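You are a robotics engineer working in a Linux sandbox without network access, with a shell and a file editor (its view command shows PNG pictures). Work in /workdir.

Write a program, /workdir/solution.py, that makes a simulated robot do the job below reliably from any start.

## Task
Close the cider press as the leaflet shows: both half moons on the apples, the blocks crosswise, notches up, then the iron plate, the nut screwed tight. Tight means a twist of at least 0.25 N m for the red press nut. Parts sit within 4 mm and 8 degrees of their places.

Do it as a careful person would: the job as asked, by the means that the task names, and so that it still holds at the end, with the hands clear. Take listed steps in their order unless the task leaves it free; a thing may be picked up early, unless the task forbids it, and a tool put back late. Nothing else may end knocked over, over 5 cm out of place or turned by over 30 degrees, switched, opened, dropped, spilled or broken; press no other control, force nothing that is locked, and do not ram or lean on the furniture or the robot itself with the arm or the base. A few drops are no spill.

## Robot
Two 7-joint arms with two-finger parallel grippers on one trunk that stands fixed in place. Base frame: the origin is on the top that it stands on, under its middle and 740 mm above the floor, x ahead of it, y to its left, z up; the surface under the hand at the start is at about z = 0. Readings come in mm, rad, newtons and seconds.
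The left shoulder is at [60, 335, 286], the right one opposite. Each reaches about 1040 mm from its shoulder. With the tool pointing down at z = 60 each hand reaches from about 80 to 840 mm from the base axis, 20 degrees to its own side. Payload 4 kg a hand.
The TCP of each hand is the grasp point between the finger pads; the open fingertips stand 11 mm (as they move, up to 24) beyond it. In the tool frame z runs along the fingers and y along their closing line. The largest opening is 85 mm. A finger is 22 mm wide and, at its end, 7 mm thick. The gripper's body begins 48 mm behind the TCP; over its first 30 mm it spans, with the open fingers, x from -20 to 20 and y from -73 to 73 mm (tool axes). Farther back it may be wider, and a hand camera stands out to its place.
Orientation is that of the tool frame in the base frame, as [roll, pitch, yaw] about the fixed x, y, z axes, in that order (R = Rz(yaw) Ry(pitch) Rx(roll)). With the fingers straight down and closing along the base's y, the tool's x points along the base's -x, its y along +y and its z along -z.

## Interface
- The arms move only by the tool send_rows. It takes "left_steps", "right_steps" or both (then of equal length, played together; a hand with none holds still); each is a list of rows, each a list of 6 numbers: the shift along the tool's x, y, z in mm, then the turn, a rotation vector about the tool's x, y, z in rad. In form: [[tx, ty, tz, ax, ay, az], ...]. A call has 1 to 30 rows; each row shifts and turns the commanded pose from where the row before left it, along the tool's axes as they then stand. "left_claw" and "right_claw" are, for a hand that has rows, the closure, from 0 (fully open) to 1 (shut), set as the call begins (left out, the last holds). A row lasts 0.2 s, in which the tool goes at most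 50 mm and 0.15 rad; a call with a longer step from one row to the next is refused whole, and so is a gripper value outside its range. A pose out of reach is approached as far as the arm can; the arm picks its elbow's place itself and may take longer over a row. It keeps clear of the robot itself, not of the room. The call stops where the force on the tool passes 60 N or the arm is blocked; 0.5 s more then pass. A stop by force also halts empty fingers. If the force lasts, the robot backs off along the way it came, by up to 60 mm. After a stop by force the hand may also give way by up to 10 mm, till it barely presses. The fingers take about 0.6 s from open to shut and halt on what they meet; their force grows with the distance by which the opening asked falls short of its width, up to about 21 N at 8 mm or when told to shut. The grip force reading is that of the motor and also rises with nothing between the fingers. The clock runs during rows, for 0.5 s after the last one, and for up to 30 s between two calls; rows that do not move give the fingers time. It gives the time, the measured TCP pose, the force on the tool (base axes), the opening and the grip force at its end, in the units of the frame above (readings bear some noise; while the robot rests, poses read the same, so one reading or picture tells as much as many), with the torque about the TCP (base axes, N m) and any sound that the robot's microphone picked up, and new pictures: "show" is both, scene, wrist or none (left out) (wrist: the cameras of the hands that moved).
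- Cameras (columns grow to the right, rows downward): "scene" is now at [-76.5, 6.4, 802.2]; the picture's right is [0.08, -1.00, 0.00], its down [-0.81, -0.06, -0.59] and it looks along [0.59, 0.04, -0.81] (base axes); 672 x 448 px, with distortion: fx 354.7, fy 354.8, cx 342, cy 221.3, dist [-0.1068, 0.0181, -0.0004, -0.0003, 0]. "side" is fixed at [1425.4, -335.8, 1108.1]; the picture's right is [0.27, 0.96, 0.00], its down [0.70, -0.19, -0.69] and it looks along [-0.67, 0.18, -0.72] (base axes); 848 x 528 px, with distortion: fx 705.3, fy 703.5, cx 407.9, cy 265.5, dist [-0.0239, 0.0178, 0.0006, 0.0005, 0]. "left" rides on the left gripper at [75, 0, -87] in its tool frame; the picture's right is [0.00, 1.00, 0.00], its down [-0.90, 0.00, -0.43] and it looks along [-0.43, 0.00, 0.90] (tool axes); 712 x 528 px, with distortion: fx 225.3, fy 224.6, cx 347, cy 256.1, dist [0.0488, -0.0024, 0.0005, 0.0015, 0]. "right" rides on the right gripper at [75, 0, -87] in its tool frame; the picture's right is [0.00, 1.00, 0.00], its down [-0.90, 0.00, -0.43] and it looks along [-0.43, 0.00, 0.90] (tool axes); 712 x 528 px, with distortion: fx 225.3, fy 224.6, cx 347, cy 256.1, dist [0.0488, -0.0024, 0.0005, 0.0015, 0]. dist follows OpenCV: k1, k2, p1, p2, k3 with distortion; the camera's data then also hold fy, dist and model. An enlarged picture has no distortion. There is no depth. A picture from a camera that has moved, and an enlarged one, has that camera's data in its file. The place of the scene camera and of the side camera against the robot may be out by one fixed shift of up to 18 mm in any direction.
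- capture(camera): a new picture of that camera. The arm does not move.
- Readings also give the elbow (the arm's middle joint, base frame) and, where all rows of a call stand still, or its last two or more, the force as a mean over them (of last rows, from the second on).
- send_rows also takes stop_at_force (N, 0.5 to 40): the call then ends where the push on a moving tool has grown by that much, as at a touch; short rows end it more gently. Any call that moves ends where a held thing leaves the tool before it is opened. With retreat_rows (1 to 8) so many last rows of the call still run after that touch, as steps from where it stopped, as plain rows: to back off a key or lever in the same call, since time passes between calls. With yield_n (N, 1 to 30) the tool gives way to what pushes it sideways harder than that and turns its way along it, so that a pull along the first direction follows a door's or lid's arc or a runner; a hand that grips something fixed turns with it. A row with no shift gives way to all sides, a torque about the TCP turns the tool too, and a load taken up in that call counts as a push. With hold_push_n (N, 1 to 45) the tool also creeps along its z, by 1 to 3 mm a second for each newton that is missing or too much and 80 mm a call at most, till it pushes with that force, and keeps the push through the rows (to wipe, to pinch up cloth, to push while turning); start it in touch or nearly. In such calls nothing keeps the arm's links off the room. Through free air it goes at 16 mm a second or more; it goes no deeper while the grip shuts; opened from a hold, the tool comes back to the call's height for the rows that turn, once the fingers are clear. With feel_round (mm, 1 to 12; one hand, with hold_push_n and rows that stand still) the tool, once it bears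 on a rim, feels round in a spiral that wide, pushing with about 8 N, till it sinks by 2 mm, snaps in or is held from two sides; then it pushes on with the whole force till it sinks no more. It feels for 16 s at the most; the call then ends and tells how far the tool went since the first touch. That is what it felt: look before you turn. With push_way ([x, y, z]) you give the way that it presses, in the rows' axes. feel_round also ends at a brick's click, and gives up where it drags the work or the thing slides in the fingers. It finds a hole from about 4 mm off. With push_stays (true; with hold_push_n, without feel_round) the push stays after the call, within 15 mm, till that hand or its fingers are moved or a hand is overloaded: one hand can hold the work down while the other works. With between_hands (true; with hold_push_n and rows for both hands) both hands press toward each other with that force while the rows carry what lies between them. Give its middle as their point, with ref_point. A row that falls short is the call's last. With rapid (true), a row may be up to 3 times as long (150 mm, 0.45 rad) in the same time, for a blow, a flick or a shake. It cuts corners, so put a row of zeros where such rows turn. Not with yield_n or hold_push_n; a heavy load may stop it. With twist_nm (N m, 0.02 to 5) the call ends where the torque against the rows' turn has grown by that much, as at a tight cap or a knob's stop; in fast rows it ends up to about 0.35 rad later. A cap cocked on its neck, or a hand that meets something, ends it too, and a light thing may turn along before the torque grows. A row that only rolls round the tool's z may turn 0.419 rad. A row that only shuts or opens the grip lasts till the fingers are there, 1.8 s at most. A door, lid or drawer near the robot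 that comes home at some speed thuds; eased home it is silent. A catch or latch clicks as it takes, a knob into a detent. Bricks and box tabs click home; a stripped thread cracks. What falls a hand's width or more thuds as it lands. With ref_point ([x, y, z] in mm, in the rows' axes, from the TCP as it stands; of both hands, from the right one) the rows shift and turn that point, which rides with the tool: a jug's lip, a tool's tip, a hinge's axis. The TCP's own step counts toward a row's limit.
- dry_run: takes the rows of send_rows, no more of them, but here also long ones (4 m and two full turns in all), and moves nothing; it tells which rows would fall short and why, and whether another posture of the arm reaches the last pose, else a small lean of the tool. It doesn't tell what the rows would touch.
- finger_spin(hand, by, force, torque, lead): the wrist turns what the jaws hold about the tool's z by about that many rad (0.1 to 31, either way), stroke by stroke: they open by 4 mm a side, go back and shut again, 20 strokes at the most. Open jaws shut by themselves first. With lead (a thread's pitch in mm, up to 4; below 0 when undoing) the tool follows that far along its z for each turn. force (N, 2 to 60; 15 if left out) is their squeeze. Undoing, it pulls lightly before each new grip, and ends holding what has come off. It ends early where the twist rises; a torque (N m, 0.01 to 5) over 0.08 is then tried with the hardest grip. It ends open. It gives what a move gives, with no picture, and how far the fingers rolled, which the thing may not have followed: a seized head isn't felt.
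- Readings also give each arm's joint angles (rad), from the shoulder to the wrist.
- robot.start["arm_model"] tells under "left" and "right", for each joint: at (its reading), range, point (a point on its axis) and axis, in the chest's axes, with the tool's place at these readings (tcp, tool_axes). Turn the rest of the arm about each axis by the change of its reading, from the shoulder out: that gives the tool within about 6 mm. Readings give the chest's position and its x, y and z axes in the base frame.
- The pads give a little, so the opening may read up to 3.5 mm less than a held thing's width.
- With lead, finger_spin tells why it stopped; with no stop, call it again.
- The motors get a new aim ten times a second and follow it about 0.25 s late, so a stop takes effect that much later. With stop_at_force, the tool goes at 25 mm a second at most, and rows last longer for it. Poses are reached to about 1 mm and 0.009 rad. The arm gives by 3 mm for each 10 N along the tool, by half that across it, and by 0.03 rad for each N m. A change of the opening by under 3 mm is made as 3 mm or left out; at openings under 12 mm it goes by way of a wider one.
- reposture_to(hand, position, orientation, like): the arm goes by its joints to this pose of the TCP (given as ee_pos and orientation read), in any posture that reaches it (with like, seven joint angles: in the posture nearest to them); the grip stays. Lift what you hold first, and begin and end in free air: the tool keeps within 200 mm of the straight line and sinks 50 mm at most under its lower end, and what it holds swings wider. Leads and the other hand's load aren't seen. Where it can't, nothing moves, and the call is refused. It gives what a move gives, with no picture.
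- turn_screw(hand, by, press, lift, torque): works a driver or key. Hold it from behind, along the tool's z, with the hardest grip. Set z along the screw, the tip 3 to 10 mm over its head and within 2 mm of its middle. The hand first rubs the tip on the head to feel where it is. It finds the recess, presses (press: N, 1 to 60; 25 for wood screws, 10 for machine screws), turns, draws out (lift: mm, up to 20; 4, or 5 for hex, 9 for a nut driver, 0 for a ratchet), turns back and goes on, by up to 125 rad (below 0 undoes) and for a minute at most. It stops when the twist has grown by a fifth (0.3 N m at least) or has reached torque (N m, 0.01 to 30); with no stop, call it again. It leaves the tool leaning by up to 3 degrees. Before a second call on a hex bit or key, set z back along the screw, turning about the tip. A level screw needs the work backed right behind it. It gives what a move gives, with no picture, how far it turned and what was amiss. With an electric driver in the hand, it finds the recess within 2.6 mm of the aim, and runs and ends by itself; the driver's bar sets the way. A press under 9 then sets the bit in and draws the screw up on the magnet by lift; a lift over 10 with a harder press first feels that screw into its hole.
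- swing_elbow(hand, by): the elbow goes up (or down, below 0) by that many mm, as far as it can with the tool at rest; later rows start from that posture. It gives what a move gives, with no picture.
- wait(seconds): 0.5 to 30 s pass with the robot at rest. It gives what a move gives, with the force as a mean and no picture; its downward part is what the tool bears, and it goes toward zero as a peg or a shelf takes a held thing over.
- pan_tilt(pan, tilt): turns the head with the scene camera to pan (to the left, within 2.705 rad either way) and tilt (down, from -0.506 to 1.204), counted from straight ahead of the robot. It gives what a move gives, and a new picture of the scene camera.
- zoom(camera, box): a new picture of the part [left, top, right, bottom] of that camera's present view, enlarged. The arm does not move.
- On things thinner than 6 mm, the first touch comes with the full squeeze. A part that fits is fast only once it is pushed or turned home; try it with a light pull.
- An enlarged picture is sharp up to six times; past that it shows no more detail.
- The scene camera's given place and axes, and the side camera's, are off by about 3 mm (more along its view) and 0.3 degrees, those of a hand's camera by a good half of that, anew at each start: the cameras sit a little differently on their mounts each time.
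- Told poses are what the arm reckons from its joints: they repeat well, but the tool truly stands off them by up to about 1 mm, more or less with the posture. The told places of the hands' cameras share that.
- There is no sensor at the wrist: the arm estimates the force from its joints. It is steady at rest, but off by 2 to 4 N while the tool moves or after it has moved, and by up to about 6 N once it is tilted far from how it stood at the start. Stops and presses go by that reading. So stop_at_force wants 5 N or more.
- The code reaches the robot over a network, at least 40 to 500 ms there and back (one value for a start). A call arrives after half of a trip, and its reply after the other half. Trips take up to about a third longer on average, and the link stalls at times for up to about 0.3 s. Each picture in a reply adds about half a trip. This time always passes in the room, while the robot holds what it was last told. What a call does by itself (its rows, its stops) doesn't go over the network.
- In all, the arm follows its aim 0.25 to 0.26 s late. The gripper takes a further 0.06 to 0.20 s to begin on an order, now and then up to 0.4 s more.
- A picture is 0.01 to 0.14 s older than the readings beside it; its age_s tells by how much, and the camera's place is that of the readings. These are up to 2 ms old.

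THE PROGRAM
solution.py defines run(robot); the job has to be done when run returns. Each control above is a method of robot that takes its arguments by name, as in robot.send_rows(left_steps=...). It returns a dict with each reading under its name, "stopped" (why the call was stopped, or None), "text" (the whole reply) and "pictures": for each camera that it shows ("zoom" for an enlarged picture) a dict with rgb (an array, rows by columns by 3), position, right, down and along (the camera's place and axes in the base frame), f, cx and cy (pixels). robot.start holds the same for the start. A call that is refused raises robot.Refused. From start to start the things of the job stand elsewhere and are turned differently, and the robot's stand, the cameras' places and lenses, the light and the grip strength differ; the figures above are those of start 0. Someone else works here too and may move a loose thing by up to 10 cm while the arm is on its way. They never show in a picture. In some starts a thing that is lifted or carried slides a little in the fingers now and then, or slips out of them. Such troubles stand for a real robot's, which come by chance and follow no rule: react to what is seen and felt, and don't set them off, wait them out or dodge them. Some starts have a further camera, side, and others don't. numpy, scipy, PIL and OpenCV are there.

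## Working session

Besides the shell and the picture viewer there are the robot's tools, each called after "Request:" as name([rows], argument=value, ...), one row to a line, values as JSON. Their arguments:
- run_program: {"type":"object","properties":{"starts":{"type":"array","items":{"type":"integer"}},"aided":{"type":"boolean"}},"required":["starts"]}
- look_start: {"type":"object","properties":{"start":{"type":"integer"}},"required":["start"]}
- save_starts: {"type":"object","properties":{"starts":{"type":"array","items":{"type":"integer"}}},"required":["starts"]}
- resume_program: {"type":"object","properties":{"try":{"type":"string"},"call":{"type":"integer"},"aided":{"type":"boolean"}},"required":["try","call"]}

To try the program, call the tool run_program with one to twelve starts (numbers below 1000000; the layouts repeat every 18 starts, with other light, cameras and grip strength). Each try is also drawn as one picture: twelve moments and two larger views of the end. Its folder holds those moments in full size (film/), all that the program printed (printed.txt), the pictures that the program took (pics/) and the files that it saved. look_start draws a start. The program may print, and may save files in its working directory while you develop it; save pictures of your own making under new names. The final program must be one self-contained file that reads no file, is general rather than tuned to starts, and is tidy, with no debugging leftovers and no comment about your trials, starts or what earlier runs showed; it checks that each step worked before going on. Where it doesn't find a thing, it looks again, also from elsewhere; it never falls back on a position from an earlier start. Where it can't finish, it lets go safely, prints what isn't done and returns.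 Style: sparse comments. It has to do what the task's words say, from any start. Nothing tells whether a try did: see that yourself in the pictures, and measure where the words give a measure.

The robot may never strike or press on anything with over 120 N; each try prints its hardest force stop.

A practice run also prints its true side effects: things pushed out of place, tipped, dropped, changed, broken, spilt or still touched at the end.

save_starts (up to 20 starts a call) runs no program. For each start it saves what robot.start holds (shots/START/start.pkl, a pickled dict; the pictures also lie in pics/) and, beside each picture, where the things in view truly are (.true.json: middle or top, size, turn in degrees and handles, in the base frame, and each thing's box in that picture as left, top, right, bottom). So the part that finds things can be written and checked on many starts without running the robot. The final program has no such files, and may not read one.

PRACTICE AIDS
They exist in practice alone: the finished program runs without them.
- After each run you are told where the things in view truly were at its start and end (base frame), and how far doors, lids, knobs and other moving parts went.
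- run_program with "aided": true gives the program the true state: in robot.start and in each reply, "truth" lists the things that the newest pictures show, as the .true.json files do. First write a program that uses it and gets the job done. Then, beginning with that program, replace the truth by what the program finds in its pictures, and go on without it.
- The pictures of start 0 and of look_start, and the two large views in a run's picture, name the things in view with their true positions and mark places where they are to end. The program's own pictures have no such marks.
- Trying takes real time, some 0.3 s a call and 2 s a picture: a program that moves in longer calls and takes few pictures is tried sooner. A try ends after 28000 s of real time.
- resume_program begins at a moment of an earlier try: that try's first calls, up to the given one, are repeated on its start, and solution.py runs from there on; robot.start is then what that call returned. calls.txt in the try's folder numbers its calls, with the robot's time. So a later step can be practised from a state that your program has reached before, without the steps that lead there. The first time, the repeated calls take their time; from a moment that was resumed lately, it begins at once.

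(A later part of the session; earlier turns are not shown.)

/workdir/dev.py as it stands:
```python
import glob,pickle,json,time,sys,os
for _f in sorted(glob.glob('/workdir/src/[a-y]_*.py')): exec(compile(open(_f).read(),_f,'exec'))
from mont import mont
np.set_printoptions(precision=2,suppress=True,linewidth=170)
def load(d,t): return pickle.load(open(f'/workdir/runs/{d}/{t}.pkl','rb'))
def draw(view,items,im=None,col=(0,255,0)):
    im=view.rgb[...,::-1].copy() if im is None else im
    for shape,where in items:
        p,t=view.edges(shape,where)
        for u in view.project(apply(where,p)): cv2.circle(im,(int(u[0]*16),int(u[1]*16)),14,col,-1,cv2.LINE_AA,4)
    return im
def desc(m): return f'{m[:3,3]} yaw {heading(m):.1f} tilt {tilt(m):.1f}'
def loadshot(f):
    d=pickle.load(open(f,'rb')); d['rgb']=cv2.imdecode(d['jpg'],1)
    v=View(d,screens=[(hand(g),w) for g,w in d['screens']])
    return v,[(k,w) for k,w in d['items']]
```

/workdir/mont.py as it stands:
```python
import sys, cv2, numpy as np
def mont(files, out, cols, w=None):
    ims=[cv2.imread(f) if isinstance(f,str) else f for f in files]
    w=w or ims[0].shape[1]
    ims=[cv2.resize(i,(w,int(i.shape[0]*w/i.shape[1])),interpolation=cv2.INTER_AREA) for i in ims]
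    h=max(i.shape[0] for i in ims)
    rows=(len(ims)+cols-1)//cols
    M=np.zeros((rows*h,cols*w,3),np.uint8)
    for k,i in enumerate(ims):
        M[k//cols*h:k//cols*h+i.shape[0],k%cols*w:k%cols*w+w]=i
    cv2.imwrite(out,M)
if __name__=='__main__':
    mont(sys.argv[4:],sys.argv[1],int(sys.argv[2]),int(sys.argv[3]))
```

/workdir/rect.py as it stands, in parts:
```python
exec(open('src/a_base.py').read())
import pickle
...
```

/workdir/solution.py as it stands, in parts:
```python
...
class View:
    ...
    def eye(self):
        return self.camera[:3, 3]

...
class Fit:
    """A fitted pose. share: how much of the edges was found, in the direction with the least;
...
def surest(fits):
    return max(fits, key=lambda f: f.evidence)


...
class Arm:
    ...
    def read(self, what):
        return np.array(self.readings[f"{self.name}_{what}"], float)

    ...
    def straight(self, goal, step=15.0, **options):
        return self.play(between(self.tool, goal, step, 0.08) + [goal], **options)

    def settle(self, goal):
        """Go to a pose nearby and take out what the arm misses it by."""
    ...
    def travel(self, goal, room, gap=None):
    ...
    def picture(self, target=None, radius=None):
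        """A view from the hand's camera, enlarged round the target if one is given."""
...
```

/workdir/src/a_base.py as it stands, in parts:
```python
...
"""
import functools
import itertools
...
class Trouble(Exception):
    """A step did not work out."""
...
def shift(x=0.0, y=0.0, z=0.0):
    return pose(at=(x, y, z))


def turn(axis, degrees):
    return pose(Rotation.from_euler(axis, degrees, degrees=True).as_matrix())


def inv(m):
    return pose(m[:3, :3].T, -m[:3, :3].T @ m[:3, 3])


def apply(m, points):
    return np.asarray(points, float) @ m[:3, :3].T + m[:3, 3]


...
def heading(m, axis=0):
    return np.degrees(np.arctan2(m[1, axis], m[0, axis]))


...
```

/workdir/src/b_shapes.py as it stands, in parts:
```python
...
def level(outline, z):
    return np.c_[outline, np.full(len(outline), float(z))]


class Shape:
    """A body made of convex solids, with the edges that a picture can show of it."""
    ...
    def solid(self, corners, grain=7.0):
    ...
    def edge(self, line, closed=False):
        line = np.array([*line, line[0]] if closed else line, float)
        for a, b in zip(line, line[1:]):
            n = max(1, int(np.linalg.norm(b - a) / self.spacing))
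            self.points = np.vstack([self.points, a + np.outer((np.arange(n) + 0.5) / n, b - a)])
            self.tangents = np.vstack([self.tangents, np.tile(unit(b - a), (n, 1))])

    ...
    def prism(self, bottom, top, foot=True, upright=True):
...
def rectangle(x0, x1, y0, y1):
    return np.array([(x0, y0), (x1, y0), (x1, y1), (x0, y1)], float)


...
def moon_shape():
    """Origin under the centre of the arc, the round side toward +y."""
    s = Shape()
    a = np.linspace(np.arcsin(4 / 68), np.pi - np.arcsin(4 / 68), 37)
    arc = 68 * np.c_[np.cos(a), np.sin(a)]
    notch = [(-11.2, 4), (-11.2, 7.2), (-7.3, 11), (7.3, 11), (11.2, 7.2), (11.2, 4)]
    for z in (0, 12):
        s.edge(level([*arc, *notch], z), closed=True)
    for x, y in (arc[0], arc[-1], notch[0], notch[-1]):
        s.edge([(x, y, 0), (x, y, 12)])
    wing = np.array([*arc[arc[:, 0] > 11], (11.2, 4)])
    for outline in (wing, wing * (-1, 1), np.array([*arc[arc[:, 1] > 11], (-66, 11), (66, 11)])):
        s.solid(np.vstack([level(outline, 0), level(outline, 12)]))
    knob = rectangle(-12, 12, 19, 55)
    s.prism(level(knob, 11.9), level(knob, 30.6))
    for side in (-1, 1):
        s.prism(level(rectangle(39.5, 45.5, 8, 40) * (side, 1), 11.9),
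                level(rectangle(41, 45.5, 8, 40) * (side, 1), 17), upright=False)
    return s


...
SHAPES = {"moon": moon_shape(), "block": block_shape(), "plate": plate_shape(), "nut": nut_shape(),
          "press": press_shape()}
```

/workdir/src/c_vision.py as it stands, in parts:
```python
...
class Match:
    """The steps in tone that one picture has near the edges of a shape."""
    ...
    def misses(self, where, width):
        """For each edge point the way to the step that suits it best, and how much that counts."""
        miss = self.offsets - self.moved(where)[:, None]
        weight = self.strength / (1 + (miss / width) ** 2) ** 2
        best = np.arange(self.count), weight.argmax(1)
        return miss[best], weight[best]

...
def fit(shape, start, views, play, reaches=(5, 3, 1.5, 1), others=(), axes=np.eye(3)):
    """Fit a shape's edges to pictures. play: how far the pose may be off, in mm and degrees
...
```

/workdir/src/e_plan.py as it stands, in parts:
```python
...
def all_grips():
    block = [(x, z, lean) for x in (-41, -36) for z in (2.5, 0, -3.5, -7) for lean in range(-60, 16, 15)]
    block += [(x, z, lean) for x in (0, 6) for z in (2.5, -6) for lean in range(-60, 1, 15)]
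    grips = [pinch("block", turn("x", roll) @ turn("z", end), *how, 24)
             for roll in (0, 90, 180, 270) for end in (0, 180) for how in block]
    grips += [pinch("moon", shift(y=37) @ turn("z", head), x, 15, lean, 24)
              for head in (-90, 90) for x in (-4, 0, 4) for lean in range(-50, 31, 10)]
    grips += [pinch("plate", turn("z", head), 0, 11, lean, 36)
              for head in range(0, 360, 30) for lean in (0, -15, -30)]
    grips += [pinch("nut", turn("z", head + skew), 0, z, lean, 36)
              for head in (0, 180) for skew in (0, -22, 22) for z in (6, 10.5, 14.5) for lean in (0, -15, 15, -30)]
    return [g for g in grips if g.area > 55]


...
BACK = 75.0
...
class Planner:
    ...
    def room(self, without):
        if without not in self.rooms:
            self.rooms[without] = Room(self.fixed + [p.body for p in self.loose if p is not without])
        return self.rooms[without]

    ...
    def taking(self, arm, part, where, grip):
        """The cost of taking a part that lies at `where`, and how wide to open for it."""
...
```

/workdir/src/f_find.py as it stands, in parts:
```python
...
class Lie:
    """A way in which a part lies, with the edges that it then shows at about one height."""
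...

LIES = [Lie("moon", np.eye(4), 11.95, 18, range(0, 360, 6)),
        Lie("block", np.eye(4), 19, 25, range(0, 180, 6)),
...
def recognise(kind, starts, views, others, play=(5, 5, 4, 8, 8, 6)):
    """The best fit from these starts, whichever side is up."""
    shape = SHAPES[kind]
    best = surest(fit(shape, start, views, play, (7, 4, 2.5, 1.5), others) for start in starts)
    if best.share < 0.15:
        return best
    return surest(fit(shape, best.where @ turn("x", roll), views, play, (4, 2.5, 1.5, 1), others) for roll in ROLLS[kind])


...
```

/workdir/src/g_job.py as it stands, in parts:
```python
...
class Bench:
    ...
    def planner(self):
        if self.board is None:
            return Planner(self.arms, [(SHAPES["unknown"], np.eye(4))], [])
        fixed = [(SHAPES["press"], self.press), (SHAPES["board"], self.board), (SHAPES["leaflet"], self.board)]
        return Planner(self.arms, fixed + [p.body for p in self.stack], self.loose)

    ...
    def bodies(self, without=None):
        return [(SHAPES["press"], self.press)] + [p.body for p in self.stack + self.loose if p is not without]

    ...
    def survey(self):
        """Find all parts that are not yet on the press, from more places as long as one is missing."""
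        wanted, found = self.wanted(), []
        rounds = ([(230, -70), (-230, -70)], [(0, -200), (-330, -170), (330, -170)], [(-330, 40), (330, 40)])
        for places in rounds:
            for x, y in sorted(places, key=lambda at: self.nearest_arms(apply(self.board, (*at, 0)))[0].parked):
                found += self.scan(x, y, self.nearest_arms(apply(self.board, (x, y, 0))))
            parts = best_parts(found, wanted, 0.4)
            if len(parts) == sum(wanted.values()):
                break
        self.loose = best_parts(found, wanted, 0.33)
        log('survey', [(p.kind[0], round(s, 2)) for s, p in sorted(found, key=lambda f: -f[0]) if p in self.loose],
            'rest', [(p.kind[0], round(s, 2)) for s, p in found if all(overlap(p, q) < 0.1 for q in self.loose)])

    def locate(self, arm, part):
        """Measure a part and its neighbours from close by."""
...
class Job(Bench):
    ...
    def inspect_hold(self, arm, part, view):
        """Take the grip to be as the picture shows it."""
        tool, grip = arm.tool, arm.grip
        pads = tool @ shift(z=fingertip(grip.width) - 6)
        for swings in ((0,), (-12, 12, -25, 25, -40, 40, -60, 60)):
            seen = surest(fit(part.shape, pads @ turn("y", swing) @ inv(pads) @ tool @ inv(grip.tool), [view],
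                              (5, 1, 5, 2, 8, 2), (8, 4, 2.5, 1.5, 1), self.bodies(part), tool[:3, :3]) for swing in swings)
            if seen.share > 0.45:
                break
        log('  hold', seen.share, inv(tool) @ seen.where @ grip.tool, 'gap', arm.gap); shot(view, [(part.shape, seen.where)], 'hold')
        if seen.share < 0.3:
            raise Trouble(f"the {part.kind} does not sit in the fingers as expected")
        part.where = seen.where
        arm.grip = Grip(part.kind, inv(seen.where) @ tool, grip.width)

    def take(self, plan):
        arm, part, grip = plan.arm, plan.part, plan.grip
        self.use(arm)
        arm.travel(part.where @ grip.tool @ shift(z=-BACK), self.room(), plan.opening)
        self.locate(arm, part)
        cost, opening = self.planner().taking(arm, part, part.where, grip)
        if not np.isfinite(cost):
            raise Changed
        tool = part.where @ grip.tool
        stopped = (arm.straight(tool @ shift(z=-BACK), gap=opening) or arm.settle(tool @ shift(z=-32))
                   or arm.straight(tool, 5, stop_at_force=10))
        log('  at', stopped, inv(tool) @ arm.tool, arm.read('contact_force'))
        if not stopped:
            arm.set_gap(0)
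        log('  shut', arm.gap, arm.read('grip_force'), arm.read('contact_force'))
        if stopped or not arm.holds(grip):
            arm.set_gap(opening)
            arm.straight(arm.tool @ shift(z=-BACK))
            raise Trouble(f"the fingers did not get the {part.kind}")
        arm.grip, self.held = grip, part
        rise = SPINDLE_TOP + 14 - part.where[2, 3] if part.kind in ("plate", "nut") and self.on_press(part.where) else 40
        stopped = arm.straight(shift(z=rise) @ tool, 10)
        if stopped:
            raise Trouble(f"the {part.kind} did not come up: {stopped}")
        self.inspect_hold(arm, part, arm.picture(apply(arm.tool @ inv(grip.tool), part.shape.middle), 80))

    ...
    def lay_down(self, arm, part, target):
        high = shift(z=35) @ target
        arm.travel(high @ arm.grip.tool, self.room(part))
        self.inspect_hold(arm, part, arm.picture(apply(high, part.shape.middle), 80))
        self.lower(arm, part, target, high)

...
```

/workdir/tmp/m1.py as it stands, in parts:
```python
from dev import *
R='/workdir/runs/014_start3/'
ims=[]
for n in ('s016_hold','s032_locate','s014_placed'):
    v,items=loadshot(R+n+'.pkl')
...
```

View /workdir/tmp/a.png

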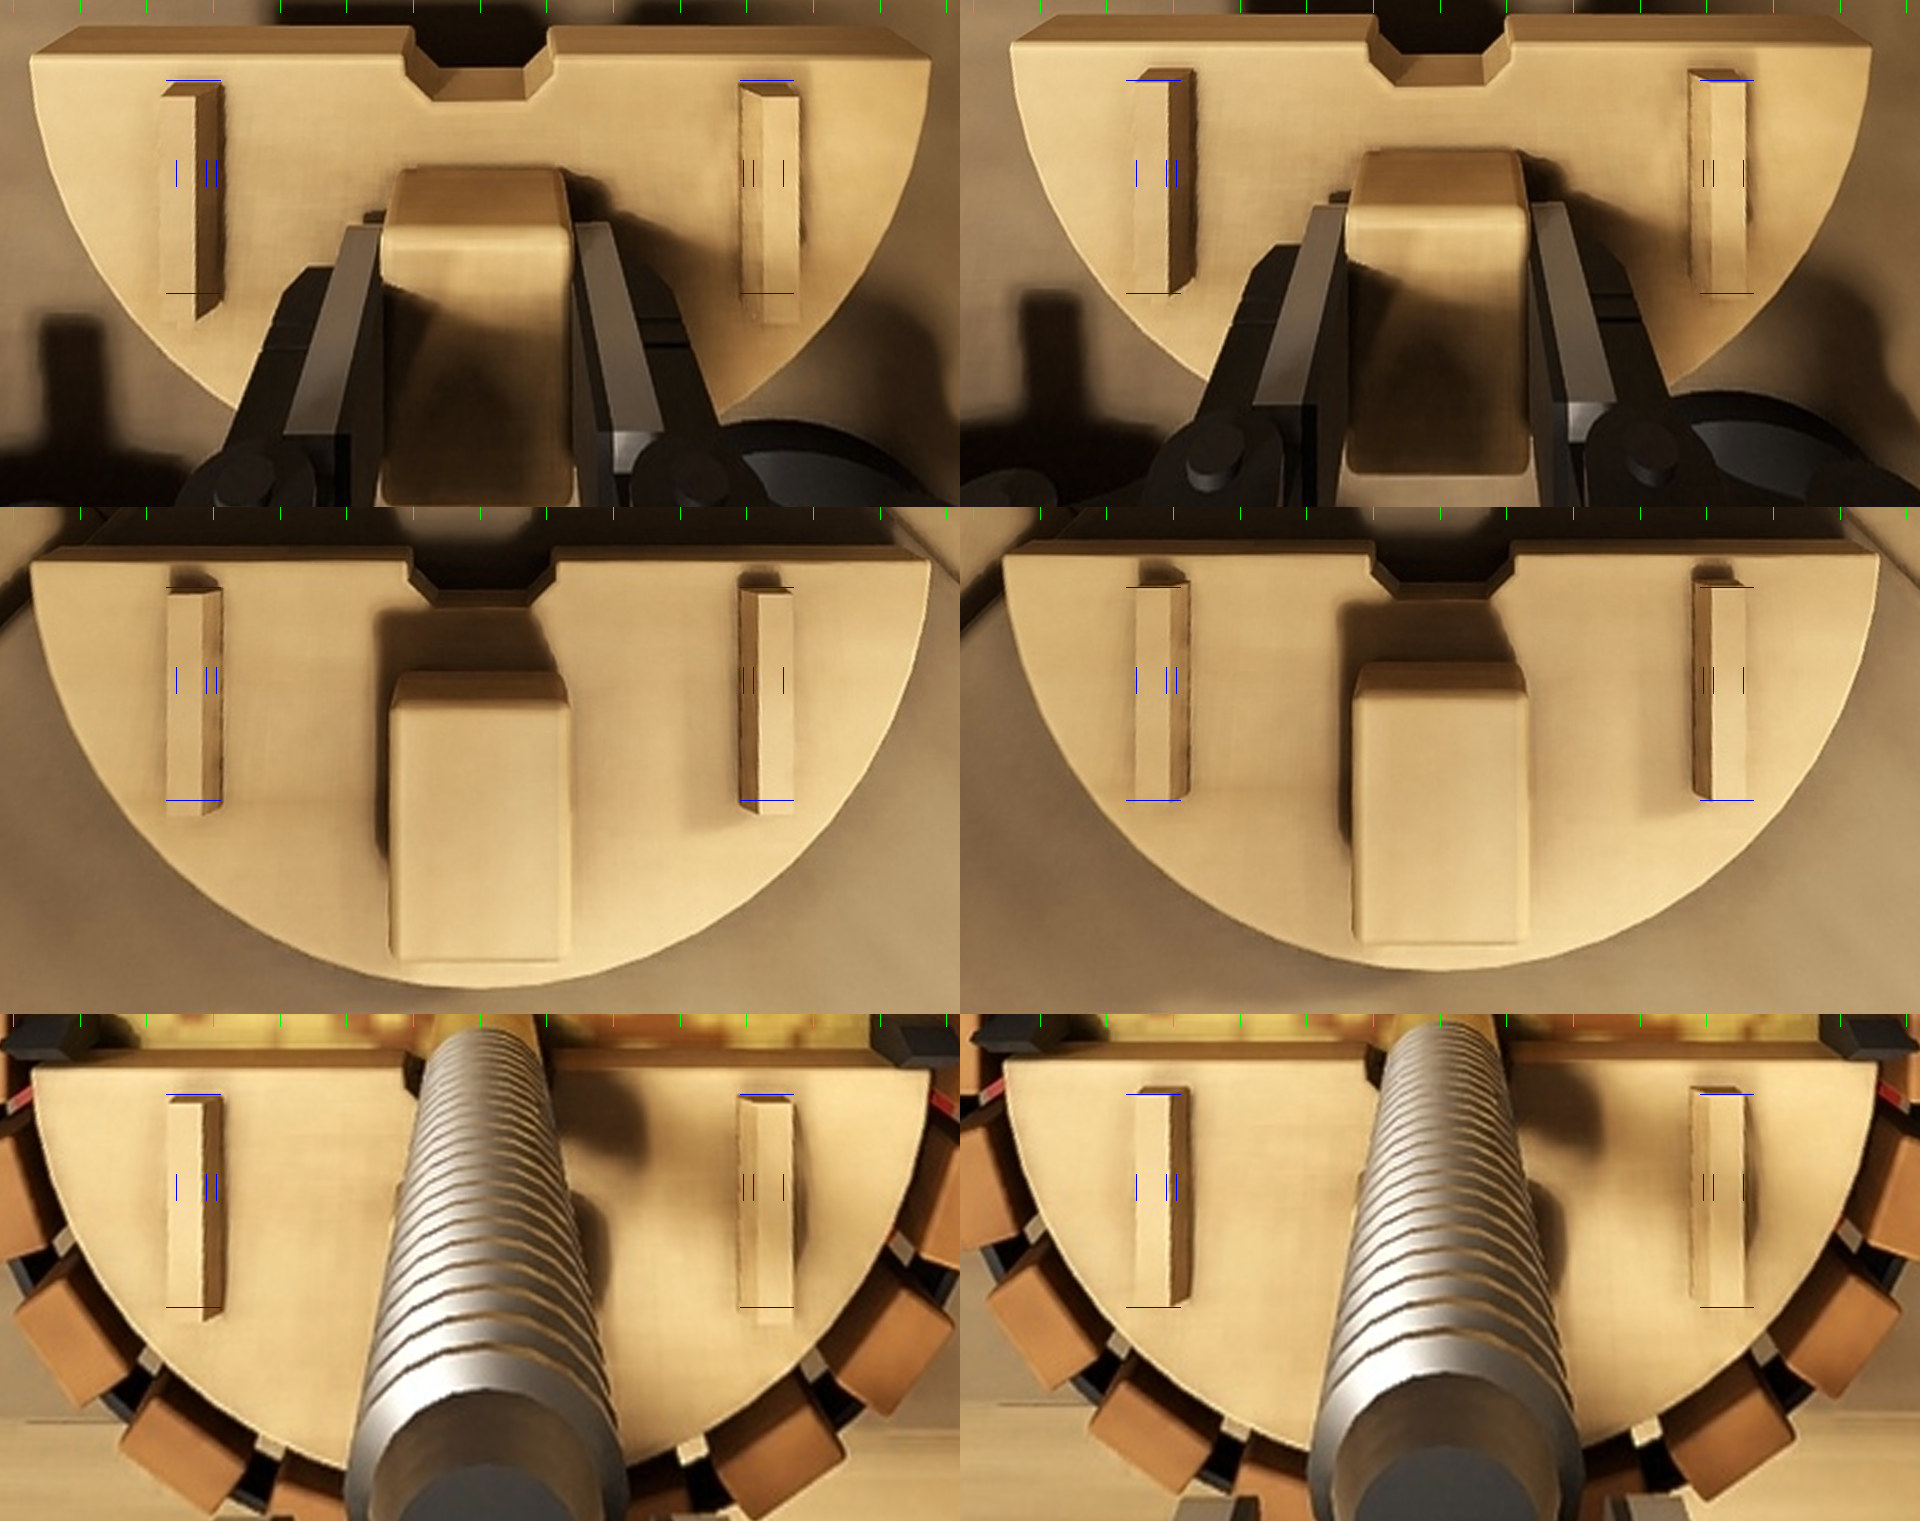

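```bash
cd /workdir && python3 - <<'EOF'
import json,glob
d=json.load(open(sorted(glob.glob('shots/3/pics/*scene*.true.json'))[0]))
for t in (d if isinstance(d,list) else d.get('things',d)): print(t)
EOF
cat truthlib.py; cat t4.py | head -30
```

```text
{'name': 'cider press', 'centre': [508.0, -106.0, 135.0], 'size': [208.0, 243.0, 245.0], 'yaw': 135.0, 'tilt': 0, 'foot_top_z': [12.0, 257.0], 'box': [309, 151, 377, 232]}
{'name': 'half moon plate', 'centre': [546.0, 81.0, 28.0], 'size': [136.0, 64.0, 31.0], 'yaw': 135.0, 'tilt': 0, 'foot_top_z': [12.0, 43.0], 'box': [259, 187, 294, 219]}
{'name': 'half moon plate', 'centre': [429.0, 198.0, 28.0], 'size': [136.0, 64.0, 31.0], 'yaw': 135.0, 'tilt': 0, 'foot_top_z': [12.0, 43.0], 'box': [219, 220, 258, 257]}
{'name': 'oak block', 'centre': [732.0, -49.0, 24.0], 'size': [104.0, 24.0, 24.0], 'yaw': -52.0, 'tilt': 0, 'foot_top_z': [12.0, 36.0], 'box': [302, 148, 328, 171]}
{'name': 'oak block', 'centre': [710.0, -123.0, 24.0], 'size': [104.0, 24.0, 24.0], 'yaw': 135.0, 'tilt': 0, 'foot_top_z': [12.0, 36.0], 'box': [325, 149, 348, 172]}
{'name': 'oak block', 'centre': [671.0, -162.0, 24.0], 'size': [104.0, 24.0, 24.0], 'yaw': 135.0, 'tilt': 0, 'foot_top_z': [12.0, 36.0], 'box': [347, 155, 361, 170]}
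{'name': 'oak block', 'centre': [636.0, -270.0, 24.0], 'size': [104.0, 24.0, 24.0], 'yaw': -97.0, 'tilt': 0, 'foot_top_z': [12.0, 36.0], 'box': [367, 166, 398, 176]}
{'name': 'oak block', 'centre': [708.0, -336.0, 24.0], 'size': [104.0, 24.0, 24.0], 'yaw': 20.0, 'tilt': 0, 'foot_top_z': [12.0, 36.0], 'box': [385, 142, 408, 167]}
{'name': 'oak block', 'centre': [769.0, -183.0, 24.0], 'size': [104.0, 24.0, 24.0], 'yaw': -127.0, 'tilt': 0, 'foot_top_z': [12.0, 36.0], 'box': [336, 139, 357, 155]}
{'name': 'iron pressure plate', 'centre': [421.0, 45.0, 25.0], 'size': [90.0, 90.0, 26.0], 'yaw': 127.0, 'tilt': 0, 'foot_top_z': [12.0, 38.0], 'box': [280, 224, 311, 252]}
{'name': 'red press nut', 'centre': [305.0, 168.0, 24.0], 'size': [114.0, 36.0, 24.0], 'yaw': -12.0, 'tilt': 0, 'foot_top_z': [12.0, 36.0], 'box': [246, 258, 262, 298]}
KINDS={'half moon plate':'moon','oak block':'block','iron pressure plate':'plate','red press nut':'nut'}
def true_press(th):
    p=[t for t in th if t['name']=='cider press'][0]
    return shift(*p['centre'][:2])@turn('z',p['yaw'])@shift(0,9)
def true_guesses(t):
    k=KINDS[t['name']]; out=[]
    for R in ([np.eye(4)] if not t['tilt'] else [turn('z',a)@turn('x',t['tilt'])@turn('z',-a) for a in range(0,360,90 if t['tilt']>40 else 30)]):
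        out.append(shift(*t['centre'])@turn('z',t['yaw'])@R@shift(*-SHAPES[k].middle))
    return k,out
def true_parts(th):
    P=true_press(th); room=Room([(SHAPES['board'],P)]); parts=[]
    for t in th:
        if t['name'] in KINDS:
            k,g=true_guesses(t)
            def bad(m):
                p=apply(m,SHAPES[k].skin); return abs(room.clearance(p))+0.3*abs(p[:,2].max()-t['foot_top_z'][1])
            parts.append(Part(k,min(g,key=bad)))
    return P,parts
from dev import *
def truth(s):
    th={}
    for f in glob.glob(f'shots/{s}/pics/*.true.json'):
        for t in json.load(open(f))['things']: th[(t['name'],tuple(t['centre']))]=t
    return list(th.values())
if __name__=='__main__':
  allp=[]
  for s in range(18):
    th=truth(s); p=[t for t in th if t['name']=='cider press'][0]
    P=shift(*p['centre'][:2])@turn('z',p['yaw'])@shift(0,9)
    for t in th:
        L=inv(P)@shift(*t['centre'][:2])@turn('z',t['yaw'])
        if t['name']=='leaflet': print(s,apply(L,[[-210,-96,0],[210,-96,0],[-210,38,0],[210,38,0]])[:,:2].round().ravel())
        elif t['name'] not in('press board','cider press'): allp.append((t['name'],*L[:2,3]))
  for n in set(a[0] for a in allp):
    a=np.array([x[1:] for x in allp if x[0]==n]); print(n,a.min(0),a.max(0))
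```

```bash
cd /workdir && cat > tmp/m2.py <<'EOF'
from dev import *
R='/workdir/runs/014_start3/'
def moon(p):
    Rr,y0,h,kw,k0,k1,kt,ci,ct,co,ch,c0,c1,nw,n1,n2,n3=p
    s=Shape()
    a=np.linspace(np.arcsin(y0/Rr),np.pi-np.arcsin(y0/Rr),37)
    arc=Rr*np.c_[np.cos(a),np.sin(a)]
    notch=[(-nw,y0),(-nw,n1),(-n2,n3),(n2,n3),(nw,n1),(nw,y0)]
    for z in (0,h): s.edge(level([*arc,*notch],z),closed=True)
    for x,y in (arc[0],arc[-1],notch[0],notch[-1]): s.edge([(x,y,0),(x,y,h)])
    wing=np.array([*arc[arc[:,0]>11],(nw,y0)])
    for o in (wing,wing*(-1,1),np.array([*arc[arc[:,1]>n3],(-66,n3),(66,n3)])): s.solid(np.vstack([level(o,0),level(o,h)]),0)
    knob=rectangle(-kw,kw,k0,k1); s.prism(level(knob,h-.1),level(knob,kt))
    for side in (-1,1): s.prism(level(rectangle(ci,co,c0,c1)*(side,1),h-.1),level(rectangle(ct,co,c0,c1)*(side,1),ch),upright=False)
    return s
names='R y0 h kw k0 k1 kt ci ct co ch c0 c1 nw n1 n2 n3'.split()
p=np.array([68,4,12,12,19,55,30.6,39,40.7,45.7,17,8,40,11.2,7.2,7.3,11.])
shots=[]
for n in ('s010_locate','s015_locate','s032_locate','s011_hold','s012_hold','s013_hold','s016_hold','s022_hold','s014_placed'):
    v,items=loadshot(R+n+'.pkl'); w=items[0][1]
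    flat='locate' in n
    if flat: w=shift(*w[:2,3],12)@turn('z',heading(w))
    shots.append([n,v,w,flat,[(SHAPES[k],x) for k,x in items[1:]]])
def total(p,refit=False):
    s=moon(p); tot=0
    for sh in shots:
        n,v,w,flat,oth=sh
        f=fit(s,w,[v],(2,2,.4,.2,.2,2) if flat else (2,2,2,2,2,2),(2.5,1.5,1) if refit else (1,),oth)
        m=Match(v,s,f.where,1.5,oth); tot+=m.misses(f.where,0.5)[1].mean()
        if refit: sh[2]=f.where; print(n,round(f.share,2),desc(f.where))
    return tot
best=total(p,True); print(best)
for it in range(3):
    for j in range(len(p)):
        for d in (.3,-.3):
            while True:
                q=p.copy(); q[j]+=d; t=total(q)
                if t>best+.002: best,p=t,q
                else: break
    print(dict(zip(names,p.round(1).tolist())),best); best=total(p,True)
EOF
time ./py tmp/m2.py
```

```text
s010_locate 0.42 [453.38 223.15  12.07] yaw 134.9 tilt 0.0
s015_locate 0.46 [570.97 105.77  12.09] yaw 134.9 tilt 0.0
s032_locate 0.54 [232.28  45.58  12.14] yaw -90.2 tilt 0.0
s011_hold 0.57 [453.67 222.66  54.47] yaw 134.9 tilt 0.2
s012_hold 0.54 [ 493.75 -121.08  270.82] yaw 134.9 tilt 0.2
s013_hold 0.48 [ 493.34 -120.17  155.71] yaw 135.1 tilt 0.8
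s016_hold 0.57 [570.76 105.32  54.21] yaw 135.0 tilt 0.3
s022_hold 0.55 [231.18  44.03  46.89] yaw -90.1 tilt 0.6
s014_placed 0.61 [ 501.59 -113.5   124.22] yaw 134.5 tilt 0.7
4.377538933086392
{'R': 68.3, 'y0': 4.0, 'h': 12.3, 'kw': 12.3, 'k0': 20.8, 'k1': 55.3, 'kt': 30.6, 'ci': 38.7, 'ct': 41.0, 'co': 46.0, 'ch': 17.0, 'c0': 8.3, 'c1': 40.6, 'nw': 10.9, 'n1': 6.9, 'n2': 7.0, 'n3': 11.0} 5.1583189797308755
s010_locate 0.59 [453.73 222.87  12.18] yaw 134.9 tilt 0.0
s015_locate 0.62 [571.28 105.54  12.18] yaw 134.8 tilt 0.0
s032_locate 0.69 [232.13  45.48  12.18] yaw -90.1 tilt 0.0
s011_hold 0.6 [453.56 222.48  53.7 ] yaw 134.9 tilt 0.2
s012_hold 0.59 [ 493.64 -121.19  270.14] yaw 134.9 tilt 0.2
s013_hold 0.5 [ 493.37 -120.33  155.06] yaw 135.1 tilt 0.7
s016_hold 0.63 [570.65 105.2   53.51] yaw 135.0 tilt 0.5
s022_hold 0.6 [231.28  44.05  46.4 ] yaw -90.1 tilt 0.6
s014_placed 0.62 [ 501.49 -113.52  123.33] yaw 134.5 tilt 0.8
{'R': 68.3, 'y0': 4.0, 'h': 12.6, 'kw': 12.3, 'k0': 20.8, 'k1': 54.4, 'kt': 30.6, 'ci': 38.7, 'ct': 41.0, 'co': 46.3, 'ch': 17.0, 'c0': 8.3, 'c1': 40.6, 'nw': 10.9, 'n1': 7.2, 'n2': 7.0, 'n3': 11.0} 5.34299100586862
s010_locate 0.62 [453.83 222.9   12.19] yaw 134.9 tilt 0.0
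s015_locate 0.61 [571.36 105.55  12.16] yaw 134.8 tilt 0.0
s032_locate 0.69 [232.07  45.49  12.12] yaw -90.1 tilt 0.0
s011_hold 0.62 [453.52 222.38  53.26] yaw 134.8 tilt 0.1
s012_hold 0.61 [ 493.6  -121.26  269.74] yaw 134.9 tilt 0.2
s013_hold 0.5 [ 493.34 -120.46  154.65] yaw 135.1 tilt 0.6
s016_hold 0.64 [570.62 105.08  53.11] yaw 135.0 tilt 0.3
s022_hold 0.62 [231.4   44.05  45.97] yaw -90.1 tilt 0.4
s014_placed 0.61 [ 501.42 -113.51  122.91] yaw 134.6 tilt 0.9
{'R': 68.3, 'y0': 4.0, 'h': 12.6, 'kw': 12.3, 'k0': 20.8, 'k1': 54.4, 'kt': 30.6, 'ci': 38.7, 'ct': 41.0, 'co': 46.3, 'ch': 17.0, 'c0': 8.3, 'c1': 40.6, 'nw': 10.9, 'n1': 7.2, 'n2': 7.0, 'n3': 11.0} 5.355025376731632
s010_locate 0.62 [453.83 222.9   12.2 ] yaw 134.9 tilt 0.0
s015_locate 0.61 [571.36 105.54  12.15] yaw 134.8 tilt 0.1
s032_locate 0.7 [232.08  45.49  12.07] yaw -90.2 tilt 0.1
s011_hold 0.62 [453.5  222.35  53.2 ] yaw 134.8 tilt 0.1
s012_hold 0.61 [ 493.57 -121.29  269.67] yaw 134.9 tilt 0.2
s013_hold 0.51 [ 493.31 -120.5   154.56] yaw 135.0 tilt 0.5
s016_hold 0.64 [570.6  105.06  53.03] yaw 135.0 tilt 0.2
s022_hold 0.62 [231.45  44.05  45.87] yaw -90.1 tilt 0.4
s014_placed 0.62 [ 501.38 -113.58  122.73] yaw 134.6 tilt 0.9
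real	0m13.350s
user	0m13.478s
sys	0m0.068s
```

```bash
cd /workdir && sed -i 's/^p=np.array(.*/p=np.array([68,4,13,12,20.6,55,31,38.7,41,46,18,8,40.5,11,7.2,7,11.])/; s/for it in range(3)/for it in range(2)/' tmp/m2.py && ./py tmp/m2.py | tail -21; grep -n "PULP" src/*.py
```

```text
4.8418105221736205
{'R': 68.3, 'y0': 4.0, 'h': 13.0, 'kw': 12.3, 'k0': 20.9, 'k1': 54.4, 'kt': 31.0, 'ci': 38.7, 'ct': 40.7, 'co': 46.0, 'ch': 18.0, 'c0': 8.0, 'c1': 40.5, 'nw': 11.0, 'n1': 7.2, 'n2': 7.0, 'n3': 11.0} 5.350755540355003
s010_locate 0.62 [453.9  222.96  12.07] yaw 134.9 tilt 0.0
s015_locate 0.61 [571.4  105.59  12.01] yaw 134.8 tilt 0.0
s032_locate 0.69 [232.02  45.5   11.95] yaw -90.2 tilt 0.0
s011_hold 0.61 [453.44 222.31  52.77] yaw 134.9 tilt 0.2
s012_hold 0.61 [ 493.56 -121.29  269.33] yaw 135.0 tilt 0.3
s013_hold 0.51 [ 493.28 -120.48  154.26] yaw 135.1 tilt 0.6
s016_hold 0.64 [570.51 105.04  52.58] yaw 135.0 tilt 0.1
s022_hold 0.62 [231.55  44.04  45.43] yaw -90.2 tilt 0.3
s014_placed 0.64 [ 501.52 -113.47  122.78] yaw 134.6 tilt 0.9
{'R': 68.3, 'y0': 4.0, 'h': 12.7, 'kw': 12.3, 'k0': 20.9, 'k1': 54.1, 'kt': 31.0, 'ci': 38.7, 'ct': 40.7, 'co': 46.0, 'ch': 18.0, 'c0': 8.0, 'c1': 40.2, 'nw': 11.0, 'n1': 7.2, 'n2': 7.0, 'n3': 11.0} 5.381016658408824
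s010_locate 0.62 [453.84 222.91  12.12] yaw 134.9 tilt 0.0
s015_locate 0.61 [571.35 105.54  12.05] yaw 134.8 tilt 0.0
s032_locate 0.7 [232.08  45.48  11.95] yaw -90.1 tilt 0.1
s011_hold 0.62 [453.42 222.29  52.92] yaw 134.9 tilt 0.3
s012_hold 0.61 [ 493.52 -121.35  269.44] yaw 134.9 tilt 0.4
s013_hold 0.51 [ 493.25 -120.55  154.34] yaw 135.1 tilt 0.5
s016_hold 0.64 [570.52 105.01  52.78] yaw 135.0 tilt 0.1
s022_hold 0.62 [231.56  44.03  45.59] yaw -90.2 tilt 0.3
s014_placed 0.65 [ 501.43 -113.65  122.62] yaw 134.5 tilt 0.7
src/b_shapes.py:163:BOARD_TOP, PULP, RIM, THREAD, SPINDLE_TOP = 12.0, 123.7, 140.0, 236.5, 257.0
src/b_shapes.py:174:        s.solid(box((60 * side, 70 * side), (-3, 3), (PULP, RIM)))
src/b_shapes.py:175:    s.solid(drum(70, 45, PULP))
src/b_shapes.py:178:    s.solid(np.vstack([drum(8, PULP, SPINDLE_TOP - 5, count=12), ring(5, SPINDLE_TOP, count=12)]))
src/e_plan.py:212:    moons = [turn("z", side) @ shift(z=PULP) for side in (0, 180)]
src/e_plan.py:213:    blocks = [[turn("z", 90 * k + side) @ shift(26, 0, PULP + 24 + 20 * k) @ turn("z", 90) for side in (0, 180)]
src/e_plan.py:216:            ("plate", [shift(z=PULP + 76)]), ("nut", [shift(z=THREAD)])]
src/f_find.py:61:    tone, inside = chart.tone(view, PULP + 8)
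```

```bash
cd /workdir && python3 - <<'EOF'
import re
def sub(f,a,b,n=1):
    s=open(f).read(); assert a in s,(f,a); open(f,'w').write(s.replace(a,b) if n==0 else s.replace(a,b,n))
B='src/b_shapes.py'
sub(B,'''    arc = 68 * np.c_''','''    arc = 68.2 * np.c_''')
sub(B,'[(-11.2, 4), (-11.2, 7.2), (-7.3, 11), (7.3, 11), (11.2, 7.2), (11.2, 4)]','[(-11, 4), (-11, 7.2), (-7, 11), (7, 11), (11, 7.2), (11, 4)]')
sub(B,'''    for z in (0, 12):
        s.edge(level([*arc''','''    for z in (0, 13):
        s.edge(level([*arc''')
sub(B,'s.edge([(x, y, 0), (x, y, 12)])','s.edge([(x, y, 0), (x, y, 13)])')
sub(B,'(11.2, 4)])\n    for outline','(11, 4)])\n    for outline')
sub(B,'level(outline, 12)]))','level(outline, 13)]))')
sub(B,'''    knob = rectangle(-12, 12, 19, 55)
    s.prism(level(knob, 11.9), level(knob, 30.6))
    for side in (-1, 1):
        s.prism(level(rectangle(39.5, 45.5, 8, 40) * (side, 1), 11.9),
                level(rectangle(41, 45.5, 8, 40) * (side, 1), 17), upright=False)''','''    knob = rectangle(-12.1, 12.1, 20.8, 54.6)
    s.prism(level(knob, 12.9), level(knob, 31))
    for side in (-1, 1):
        s.prism(level(rectangle(38.7, 46, 8, 40.3) * (side, 1), 12.9),
                level(rectangle(40.7, 46, 8, 40.3) * (side, 1), 18), upright=False)''')
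sub(B,'12.0, 123.7, 140.0','12.0, 123.0, 140.0')
E='src/e_plan.py'
sub(E,'PULP + 24 + 20 * k','PULP + 25 + 20 * k'); sub(E,'PULP + 76','PULP + 77')
sub(E,'''shift(y=37) @ turn("z", head), x, 15, lean''','''shift(y=38) @ turn("z", head), x, 15.5, lean''')
sub('src/f_find.py','Lie("moon", np.eye(4), 11.95, 18,','Lie("moon", np.eye(4), 12.95, 19,')
G='src/g_job.py'
sub(G,'''        for swings in ((0,), (-12, 12, -25, 25, -40, 40, -60, 60)):
            seen = surest(fit(part.shape, pads @ turn("y", swing) @ inv(pads) @ tool @ inv(grip.tool), [view],
                              (5, 1, 5, 2, 8, 2), (8, 4, 2.5, 1.5, 1), self.bodies(part), tool[:3, :3]) for swing in swings)
            if seen.share > 0.45:
                break
''','''        seen = Fit(part.where)
        for swings, slides in (((0,), (0,)), (range(-16, 17, 8), (-6, 0, 6)), (range(-72, 73, 12), (-8, 0, 8))):
            if seen.share < 0.48:
                starts = (pads @ shift(x, 0, z) @ turn("y", swing) @ inv(pads) @ tool @ inv(grip.tool)
                          for swing in swings for x in slides for z in slides)
                seen = surest([seen, *(fit(part.shape, start, [view], (4, 1, 4, 2, 6, 2), (3.5, 2.5, 1.5, 1),
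                                           self.bodies(part), tool[:3, :3]) for start in starts)])
''')
sub(G,'''        arm.travel(part.where @ grip.tool @ shift(z=-BACK), self.room(), plan.opening)
        self.locate(arm, part)
        cost, opening = self.planner().taking(arm, part, part.where, grip)
        if not np.isfinite(cost):
            raise Changed
        tool = part.where @ grip.tool
        stopped = (arm.straight(tool @ shift(z=-BACK), gap=opening) or arm.settle(tool @ shift(z=-32))
                   or arm.straight(tool, 5, stop_at_force=10))
''','''        arm.travel(part.where @ grip.tool @ shift(z=-BACK), self.room(), plan.opening)
        for back in (BACK, 34):
            self.locate(arm, part)
            cost, opening = self.planner().taking(arm, part, part.where, grip)
            if not np.isfinite(cost):
                raise Changed
            tool = part.where @ grip.tool
            if arm.straight(tool @ shift(z=-back), gap=opening) or arm.settle(tool @ shift(z=-34)):
                raise Trouble("the hand met something on its way")
        stopped = arm.straight(tool, 5, stop_at_force=10)
''')
sub(G,'''        self.inspect_hold(arm, part, arm.picture(apply(high, part.shape.middle), 80))
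        self.lower''','''        with contextlib.suppress(Trouble):
            self.inspect_hold(arm, part, arm.picture(apply(high, part.shape.middle), 80))
        self.lower''')
sub(G,'round(s, 2)','round(float(s), 2)',0)
sub('src/a_base.py','import functools','import contextlib\nimport functools')
sub('src/f_find.py','''    best = surest(fit(shape, start, views, play, (7, 4, 2.5, 1.5), others) for start in starts)''','''    best = surest(fit(shape, start, views, play, reaches, others)
                  for start in starts for reaches in ((7, 4, 2.5, 1.5), (3, 2, 1.5)))''')
EOF
./mk && python3 -c "import ast;ast.parse(open('solution.py').read())"
```

```text
(no output)
```

Request:
run_program(starts=[3,9,11,14])

```text
start 3: the program ran to its end; ended at 679 s after 371 calls; force stops 0; side effects: cp block0 is still touched; picture: runs/015_start3/film.png
truly, at the start (base frame, mm): cider press middle [508.0, -106.0, 135.0], turned 135.0 degrees; half moon plate middle [546.0, 81.0, 28.0], turned 135.0 degrees; half moon plate middle [429.0, 198.0, 28.0], turned 135.0 degrees; oak block middle [732.0, -49.0, 24.0], turned -52.0 degrees; oak block middle [710.0, -123.0, 24.0], turned 135.0 degrees; oak block middle [671.0, -162.0, 24.0], turned 135.0 degrees; oak block middle [636.0, -270.0, 24.0], turned -97.0 degrees; oak block middle [708.0, -336.0, 24.0], turned 20.0 degrees; oak block middle [769.0, -183.0, 24.0], turned -127.0 degrees; iron pressure plate middle [421.0, 45.0, 25.0], turned 127.0 degrees; red press nut middle [305.0, 168.0, 24.0], turned -12.0 degrees
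truly, at the end (base frame, mm): cider press middle [508.0, -106.0, 135.0], turned 135.0 degrees; half moon plate middle [477.0, -138.0, 138.0], turned 135.0 degrees; half moon plate middle [527.0, -87.0, 138.0], turned -45.0 degrees; oak block middle [436.0, -561.0, 394.0], turned 0.0 degrees; oak block middle [520.0, -132.0, 148.0], turned 45.0 degrees; oak block middle [483.0, -131.0, 168.0], turned 135.0 degrees; oak block middle [519.0, -131.0, 188.0], turned 46.0 degrees; oak block middle [484.0, -96.0, 148.0], turned 45.0 degrees; oak block middle [519.0, -94.0, 168.0], turned -44.0 degrees; iron pressure plate middle [421.0, 45.0, 25.0], turned 127.0 degrees; red press nut middle [305.0, 168.0, 24.0], turned -12.0 degrees; leaflet middle [479.0, -465.0, 133.0], turned 142.0 degrees
Looking again: the block is not where it was
Looking again: the right arm did not arrive: None
Looking again: the right arm did not arrive: None
Looking again: the block does not sit in the fingers as expected
Looking again: the block met something on its way down
Looking again: the block does not sit in the fingers as expected
NOT DONE

start 9: the program ran to its end; ended at 703 s after 338 calls; force stops 0; side effects: cp block3 is still touched; picture: runs/015_start9/film.png
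truly, at the start (base frame, mm): cider press middle [484.0, 220.0, 135.0], turned 90.0 degrees; half moon plate middle [644.0, 325.0, 28.0], turned 90.0 degrees; half moon plate middle [647.0, 498.0, 28.0], turned -86.0 degrees; oak block middle [657.0, 103.0, 24.0], turned -116.0 degrees; oak block middle [480.0, 7.0, 24.0], turned 86.0 degrees; oak block middle [560.0, 65.0, 24.0], turned 90.0 degrees; oak block middle [670.0, -69.0, 24.0], turned 90.0 degrees; oak block middle [670.0, 20.0, 24.0], turned 174.0 degrees; oak block middle [557.0, -86.0, 24.0], turned 70.0 degrees; iron pressure plate middle [487.0, 389.0, 25.0], turned 89.0 degrees; red press nut middle [459.0, 531.0, 24.0], turned 40.0 degrees; leaflet middle [210.0, -54.0, 133.0], turned 89.0 degrees; press board middle [520.0, 220.0, 6.0], turned 90.0 degrees
truly, at the end (base frame, mm): cider press middle [484.0, 220.0, 135.0], turned 90.0 degrees; half moon plate middle [439.0, 219.0, 138.0], turned 90.0 degrees; half moon plate middle [510.0, 220.0, 138.0], turned -90.0 degrees; oak block middle [474.0, 194.0, 148.0], turned 1.0 degrees; oak block middle [474.0, 245.0, 148.0], turned -179.0 degrees; oak block middle [465.0, -6.0, 24.0], turned 150.0 degrees; oak block middle [437.0, -560.0, 404.0], turned 0.0 degrees; oak block middle [386.0, -103.0, 24.0], turned 167.0 degrees; oak block middle [557.0, -86.0, 24.0], turned 71.0 degrees; iron pressure plate middle [487.0, 389.0, 25.0], turned 89.0 degrees; red press nut middle [459.0, 531.0, 24.0], turned 40.0 degrees
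Looking again: the block is not where it was
Looking again: the block does not sit in the fingers as expected
Looking again: the block does not sit in the fingers as expected
Looking again: the press is not where it was
Looking again: the block does not sit in the fingers as expected
Looking again: the block does not sit in the fingers as expected
NOT DONE

start 11: the program crashed; ended at 921 s after 427 calls; force stops 0; side effects: cp plate is still touched; picture: runs/015_start11/film.png
truly, at the start (base frame, mm): cider press middle [518.0, -113.0, 135.0], turned 136.0 degrees; half moon plate middle [631.0, 67.0, 28.0], turned -18.0 degrees; half moon plate middle [436.0, 191.0, 28.0], turned 136.0 degrees; oak block middle [777.0, -86.0, 24.0], turned -51.0 degrees; oak block middle [721.0, -128.0, 24.0], turned 136.0 degrees; oak block middle [682.0, -167.0, 24.0], turned 136.0 degrees; oak block middle [790.0, -235.0, 24.0], turned 122.0 degrees; oak block middle [701.0, -248.0, 24.0], turned 136.0 degrees; oak block middle [613.0, -299.0, 24.0], turned -161.0 degrees; iron pressure plate middle [383.0, 9.0, 25.0], turned -169.0 degrees; red press nut middle [253.0, 154.0, 13.0], turned -42.0 degrees; press board middle [543.0, -87.0, 6.0], turned 136.0 degrees; leaflet middle [453.0, -491.0, 133.0], turned 141.0 degrees
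truly, at the end (base frame, mm): cider press middle [518.0, -113.0, 135.0], turned 136.0 degrees; half moon plate middle [487.0, -145.0, 138.0], turned 135.0 degrees; half moon plate middle [538.0, -93.0, 138.0], turned -44.0 degrees; oak block middle [494.0, -101.0, 188.0], turned -135.0 degrees; oak block middle [531.0, -137.0, 148.0], turned -134.0 degrees; oak block middle [494.0, -137.0, 168.0], turned 137.0 degrees; oak block middle [530.0, -138.0, 188.0], turned -135.0 degrees; oak block middle [493.0, -102.0, 148.0], turned 45.0 degrees; oak block middle [530.0, -101.0, 168.0], turned 137.0 degrees; iron pressure plate middle [512.0, -118.0, 278.0], turned -58.0 degrees; red press nut middle [253.0, 154.0, 13.0], turned -42.0 degrees; press board middle [543.0, -87.0, 6.0], turned 136.0 degrees; leaflet middle [453.0, -491.0, 133.0], turned 141.0 degrees
Looking again: the plate does not sit in the fingers as expected
Looking again: the plate does not sit in the fingers as expected
Looking again: the right arm did not arrive: stopped in row 9 (right hand): the held thing left the tool; the commanded pose is now the measured one
Looking again: the plate met something on its way down
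Looking again: the plate does not sit in the fingers as expected
Looking again: the plate met something on its way down
Traceback (most recent call last):
  File "solution.py", line 1706, in run
    job.park(arm)
    ~~~~~~~~^^^^^
  File "solution.py", line 1273, in park
    arm.travel(shift(400, arm.side * 560, 420) @ tool_down(0), self.room())
    ~~~~~~~~~~^^^^^^^^^^^^^^^^^^^^^^^^^^^^^^^^^^^^^^^^^^^^^^^^^^^^^^^^^^^^^
  File "solution.py", line 754, in travel
    raise Trouble(f"the {self.name} arm finds no clear way")
<run_path>.Trouble: the right arm finds no clear way

start 14: the program ran to its end; ended at 989 s after 505 calls; force stops 0; side effects: none; picture: runs/015_start14/film.png
truly, at the start (base frame, mm): cider press middle [448.0, -117.0, 135.0], turned 136.0 degrees; half moon plate middle [484.0, 71.0, 28.0], turned 136.0 degrees; half moon plate middle [366.0, 187.0, 28.0], turned 136.0 degrees; oak block middle [688.0, -93.0, 24.0], turned 136.0 degrees; oak block middle [594.0, -14.0, 24.0], turned -76.0 degrees; oak block middle [591.0, -313.0, 24.0], turned -47.0 degrees; oak block middle [579.0, -180.0, 24.0], turned -143.0 degrees; oak block middle [745.0, -226.0, 24.0], turned 136.0 degrees; oak block middle [664.0, -186.0, 24.0], turned 42.0 degrees; iron pressure plate middle [301.0, -13.0, 25.0], turned -157.0 degrees; red press nut middle [214.0, 186.0, 13.0], turned 113.0 degrees; press board middle [472.0, -91.0, 6.0], turned 136.0 degrees; leaflet middle [476.0, -526.0, 133.0], turned 135.0 degrees
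truly, at the end (base frame, mm): cider press middle [448.0, -117.0, 135.0], turned 136.0 degrees; half moon plate middle [414.0, -149.0, 137.0], turned 136.0 degrees; half moon plate middle [467.0, -97.0, 137.0], turned -44.0 degrees; oak block middle [459.0, -141.0, 148.0], turned -135.0 degrees; oak block middle [422.0, -106.0, 148.0], turned -135.0 degrees; oak block middle [422.0, -142.0, 168.0], turned -44.0 degrees; oak block middle [459.0, -141.0, 188.0], turned 45.0 degrees; oak block middle [459.0, -105.0, 168.0], turned 136.0 degrees; oak block middle [423.0, -106.0, 188.0], turned -135.0 degrees; iron pressure plate middle [441.0, -124.0, 213.0], turned 57.0 degrees; red press nut middle [441.0, -123.0, 238.0], turned 19.0 degrees; leaflet middle [476.0, -526.0, 133.0], turned 135.0 degrees
Looking again: the block did not come up: stopped in row 5 (left hand): the held thing left the tool; the commanded pose is now the measured one
Looking again: the right arm did not arrive: stopped in row 8 (right hand): the held thing left the tool; the commanded pose is now the measured one
Looking again: the nut does not sit in the fingers as expected
done
```

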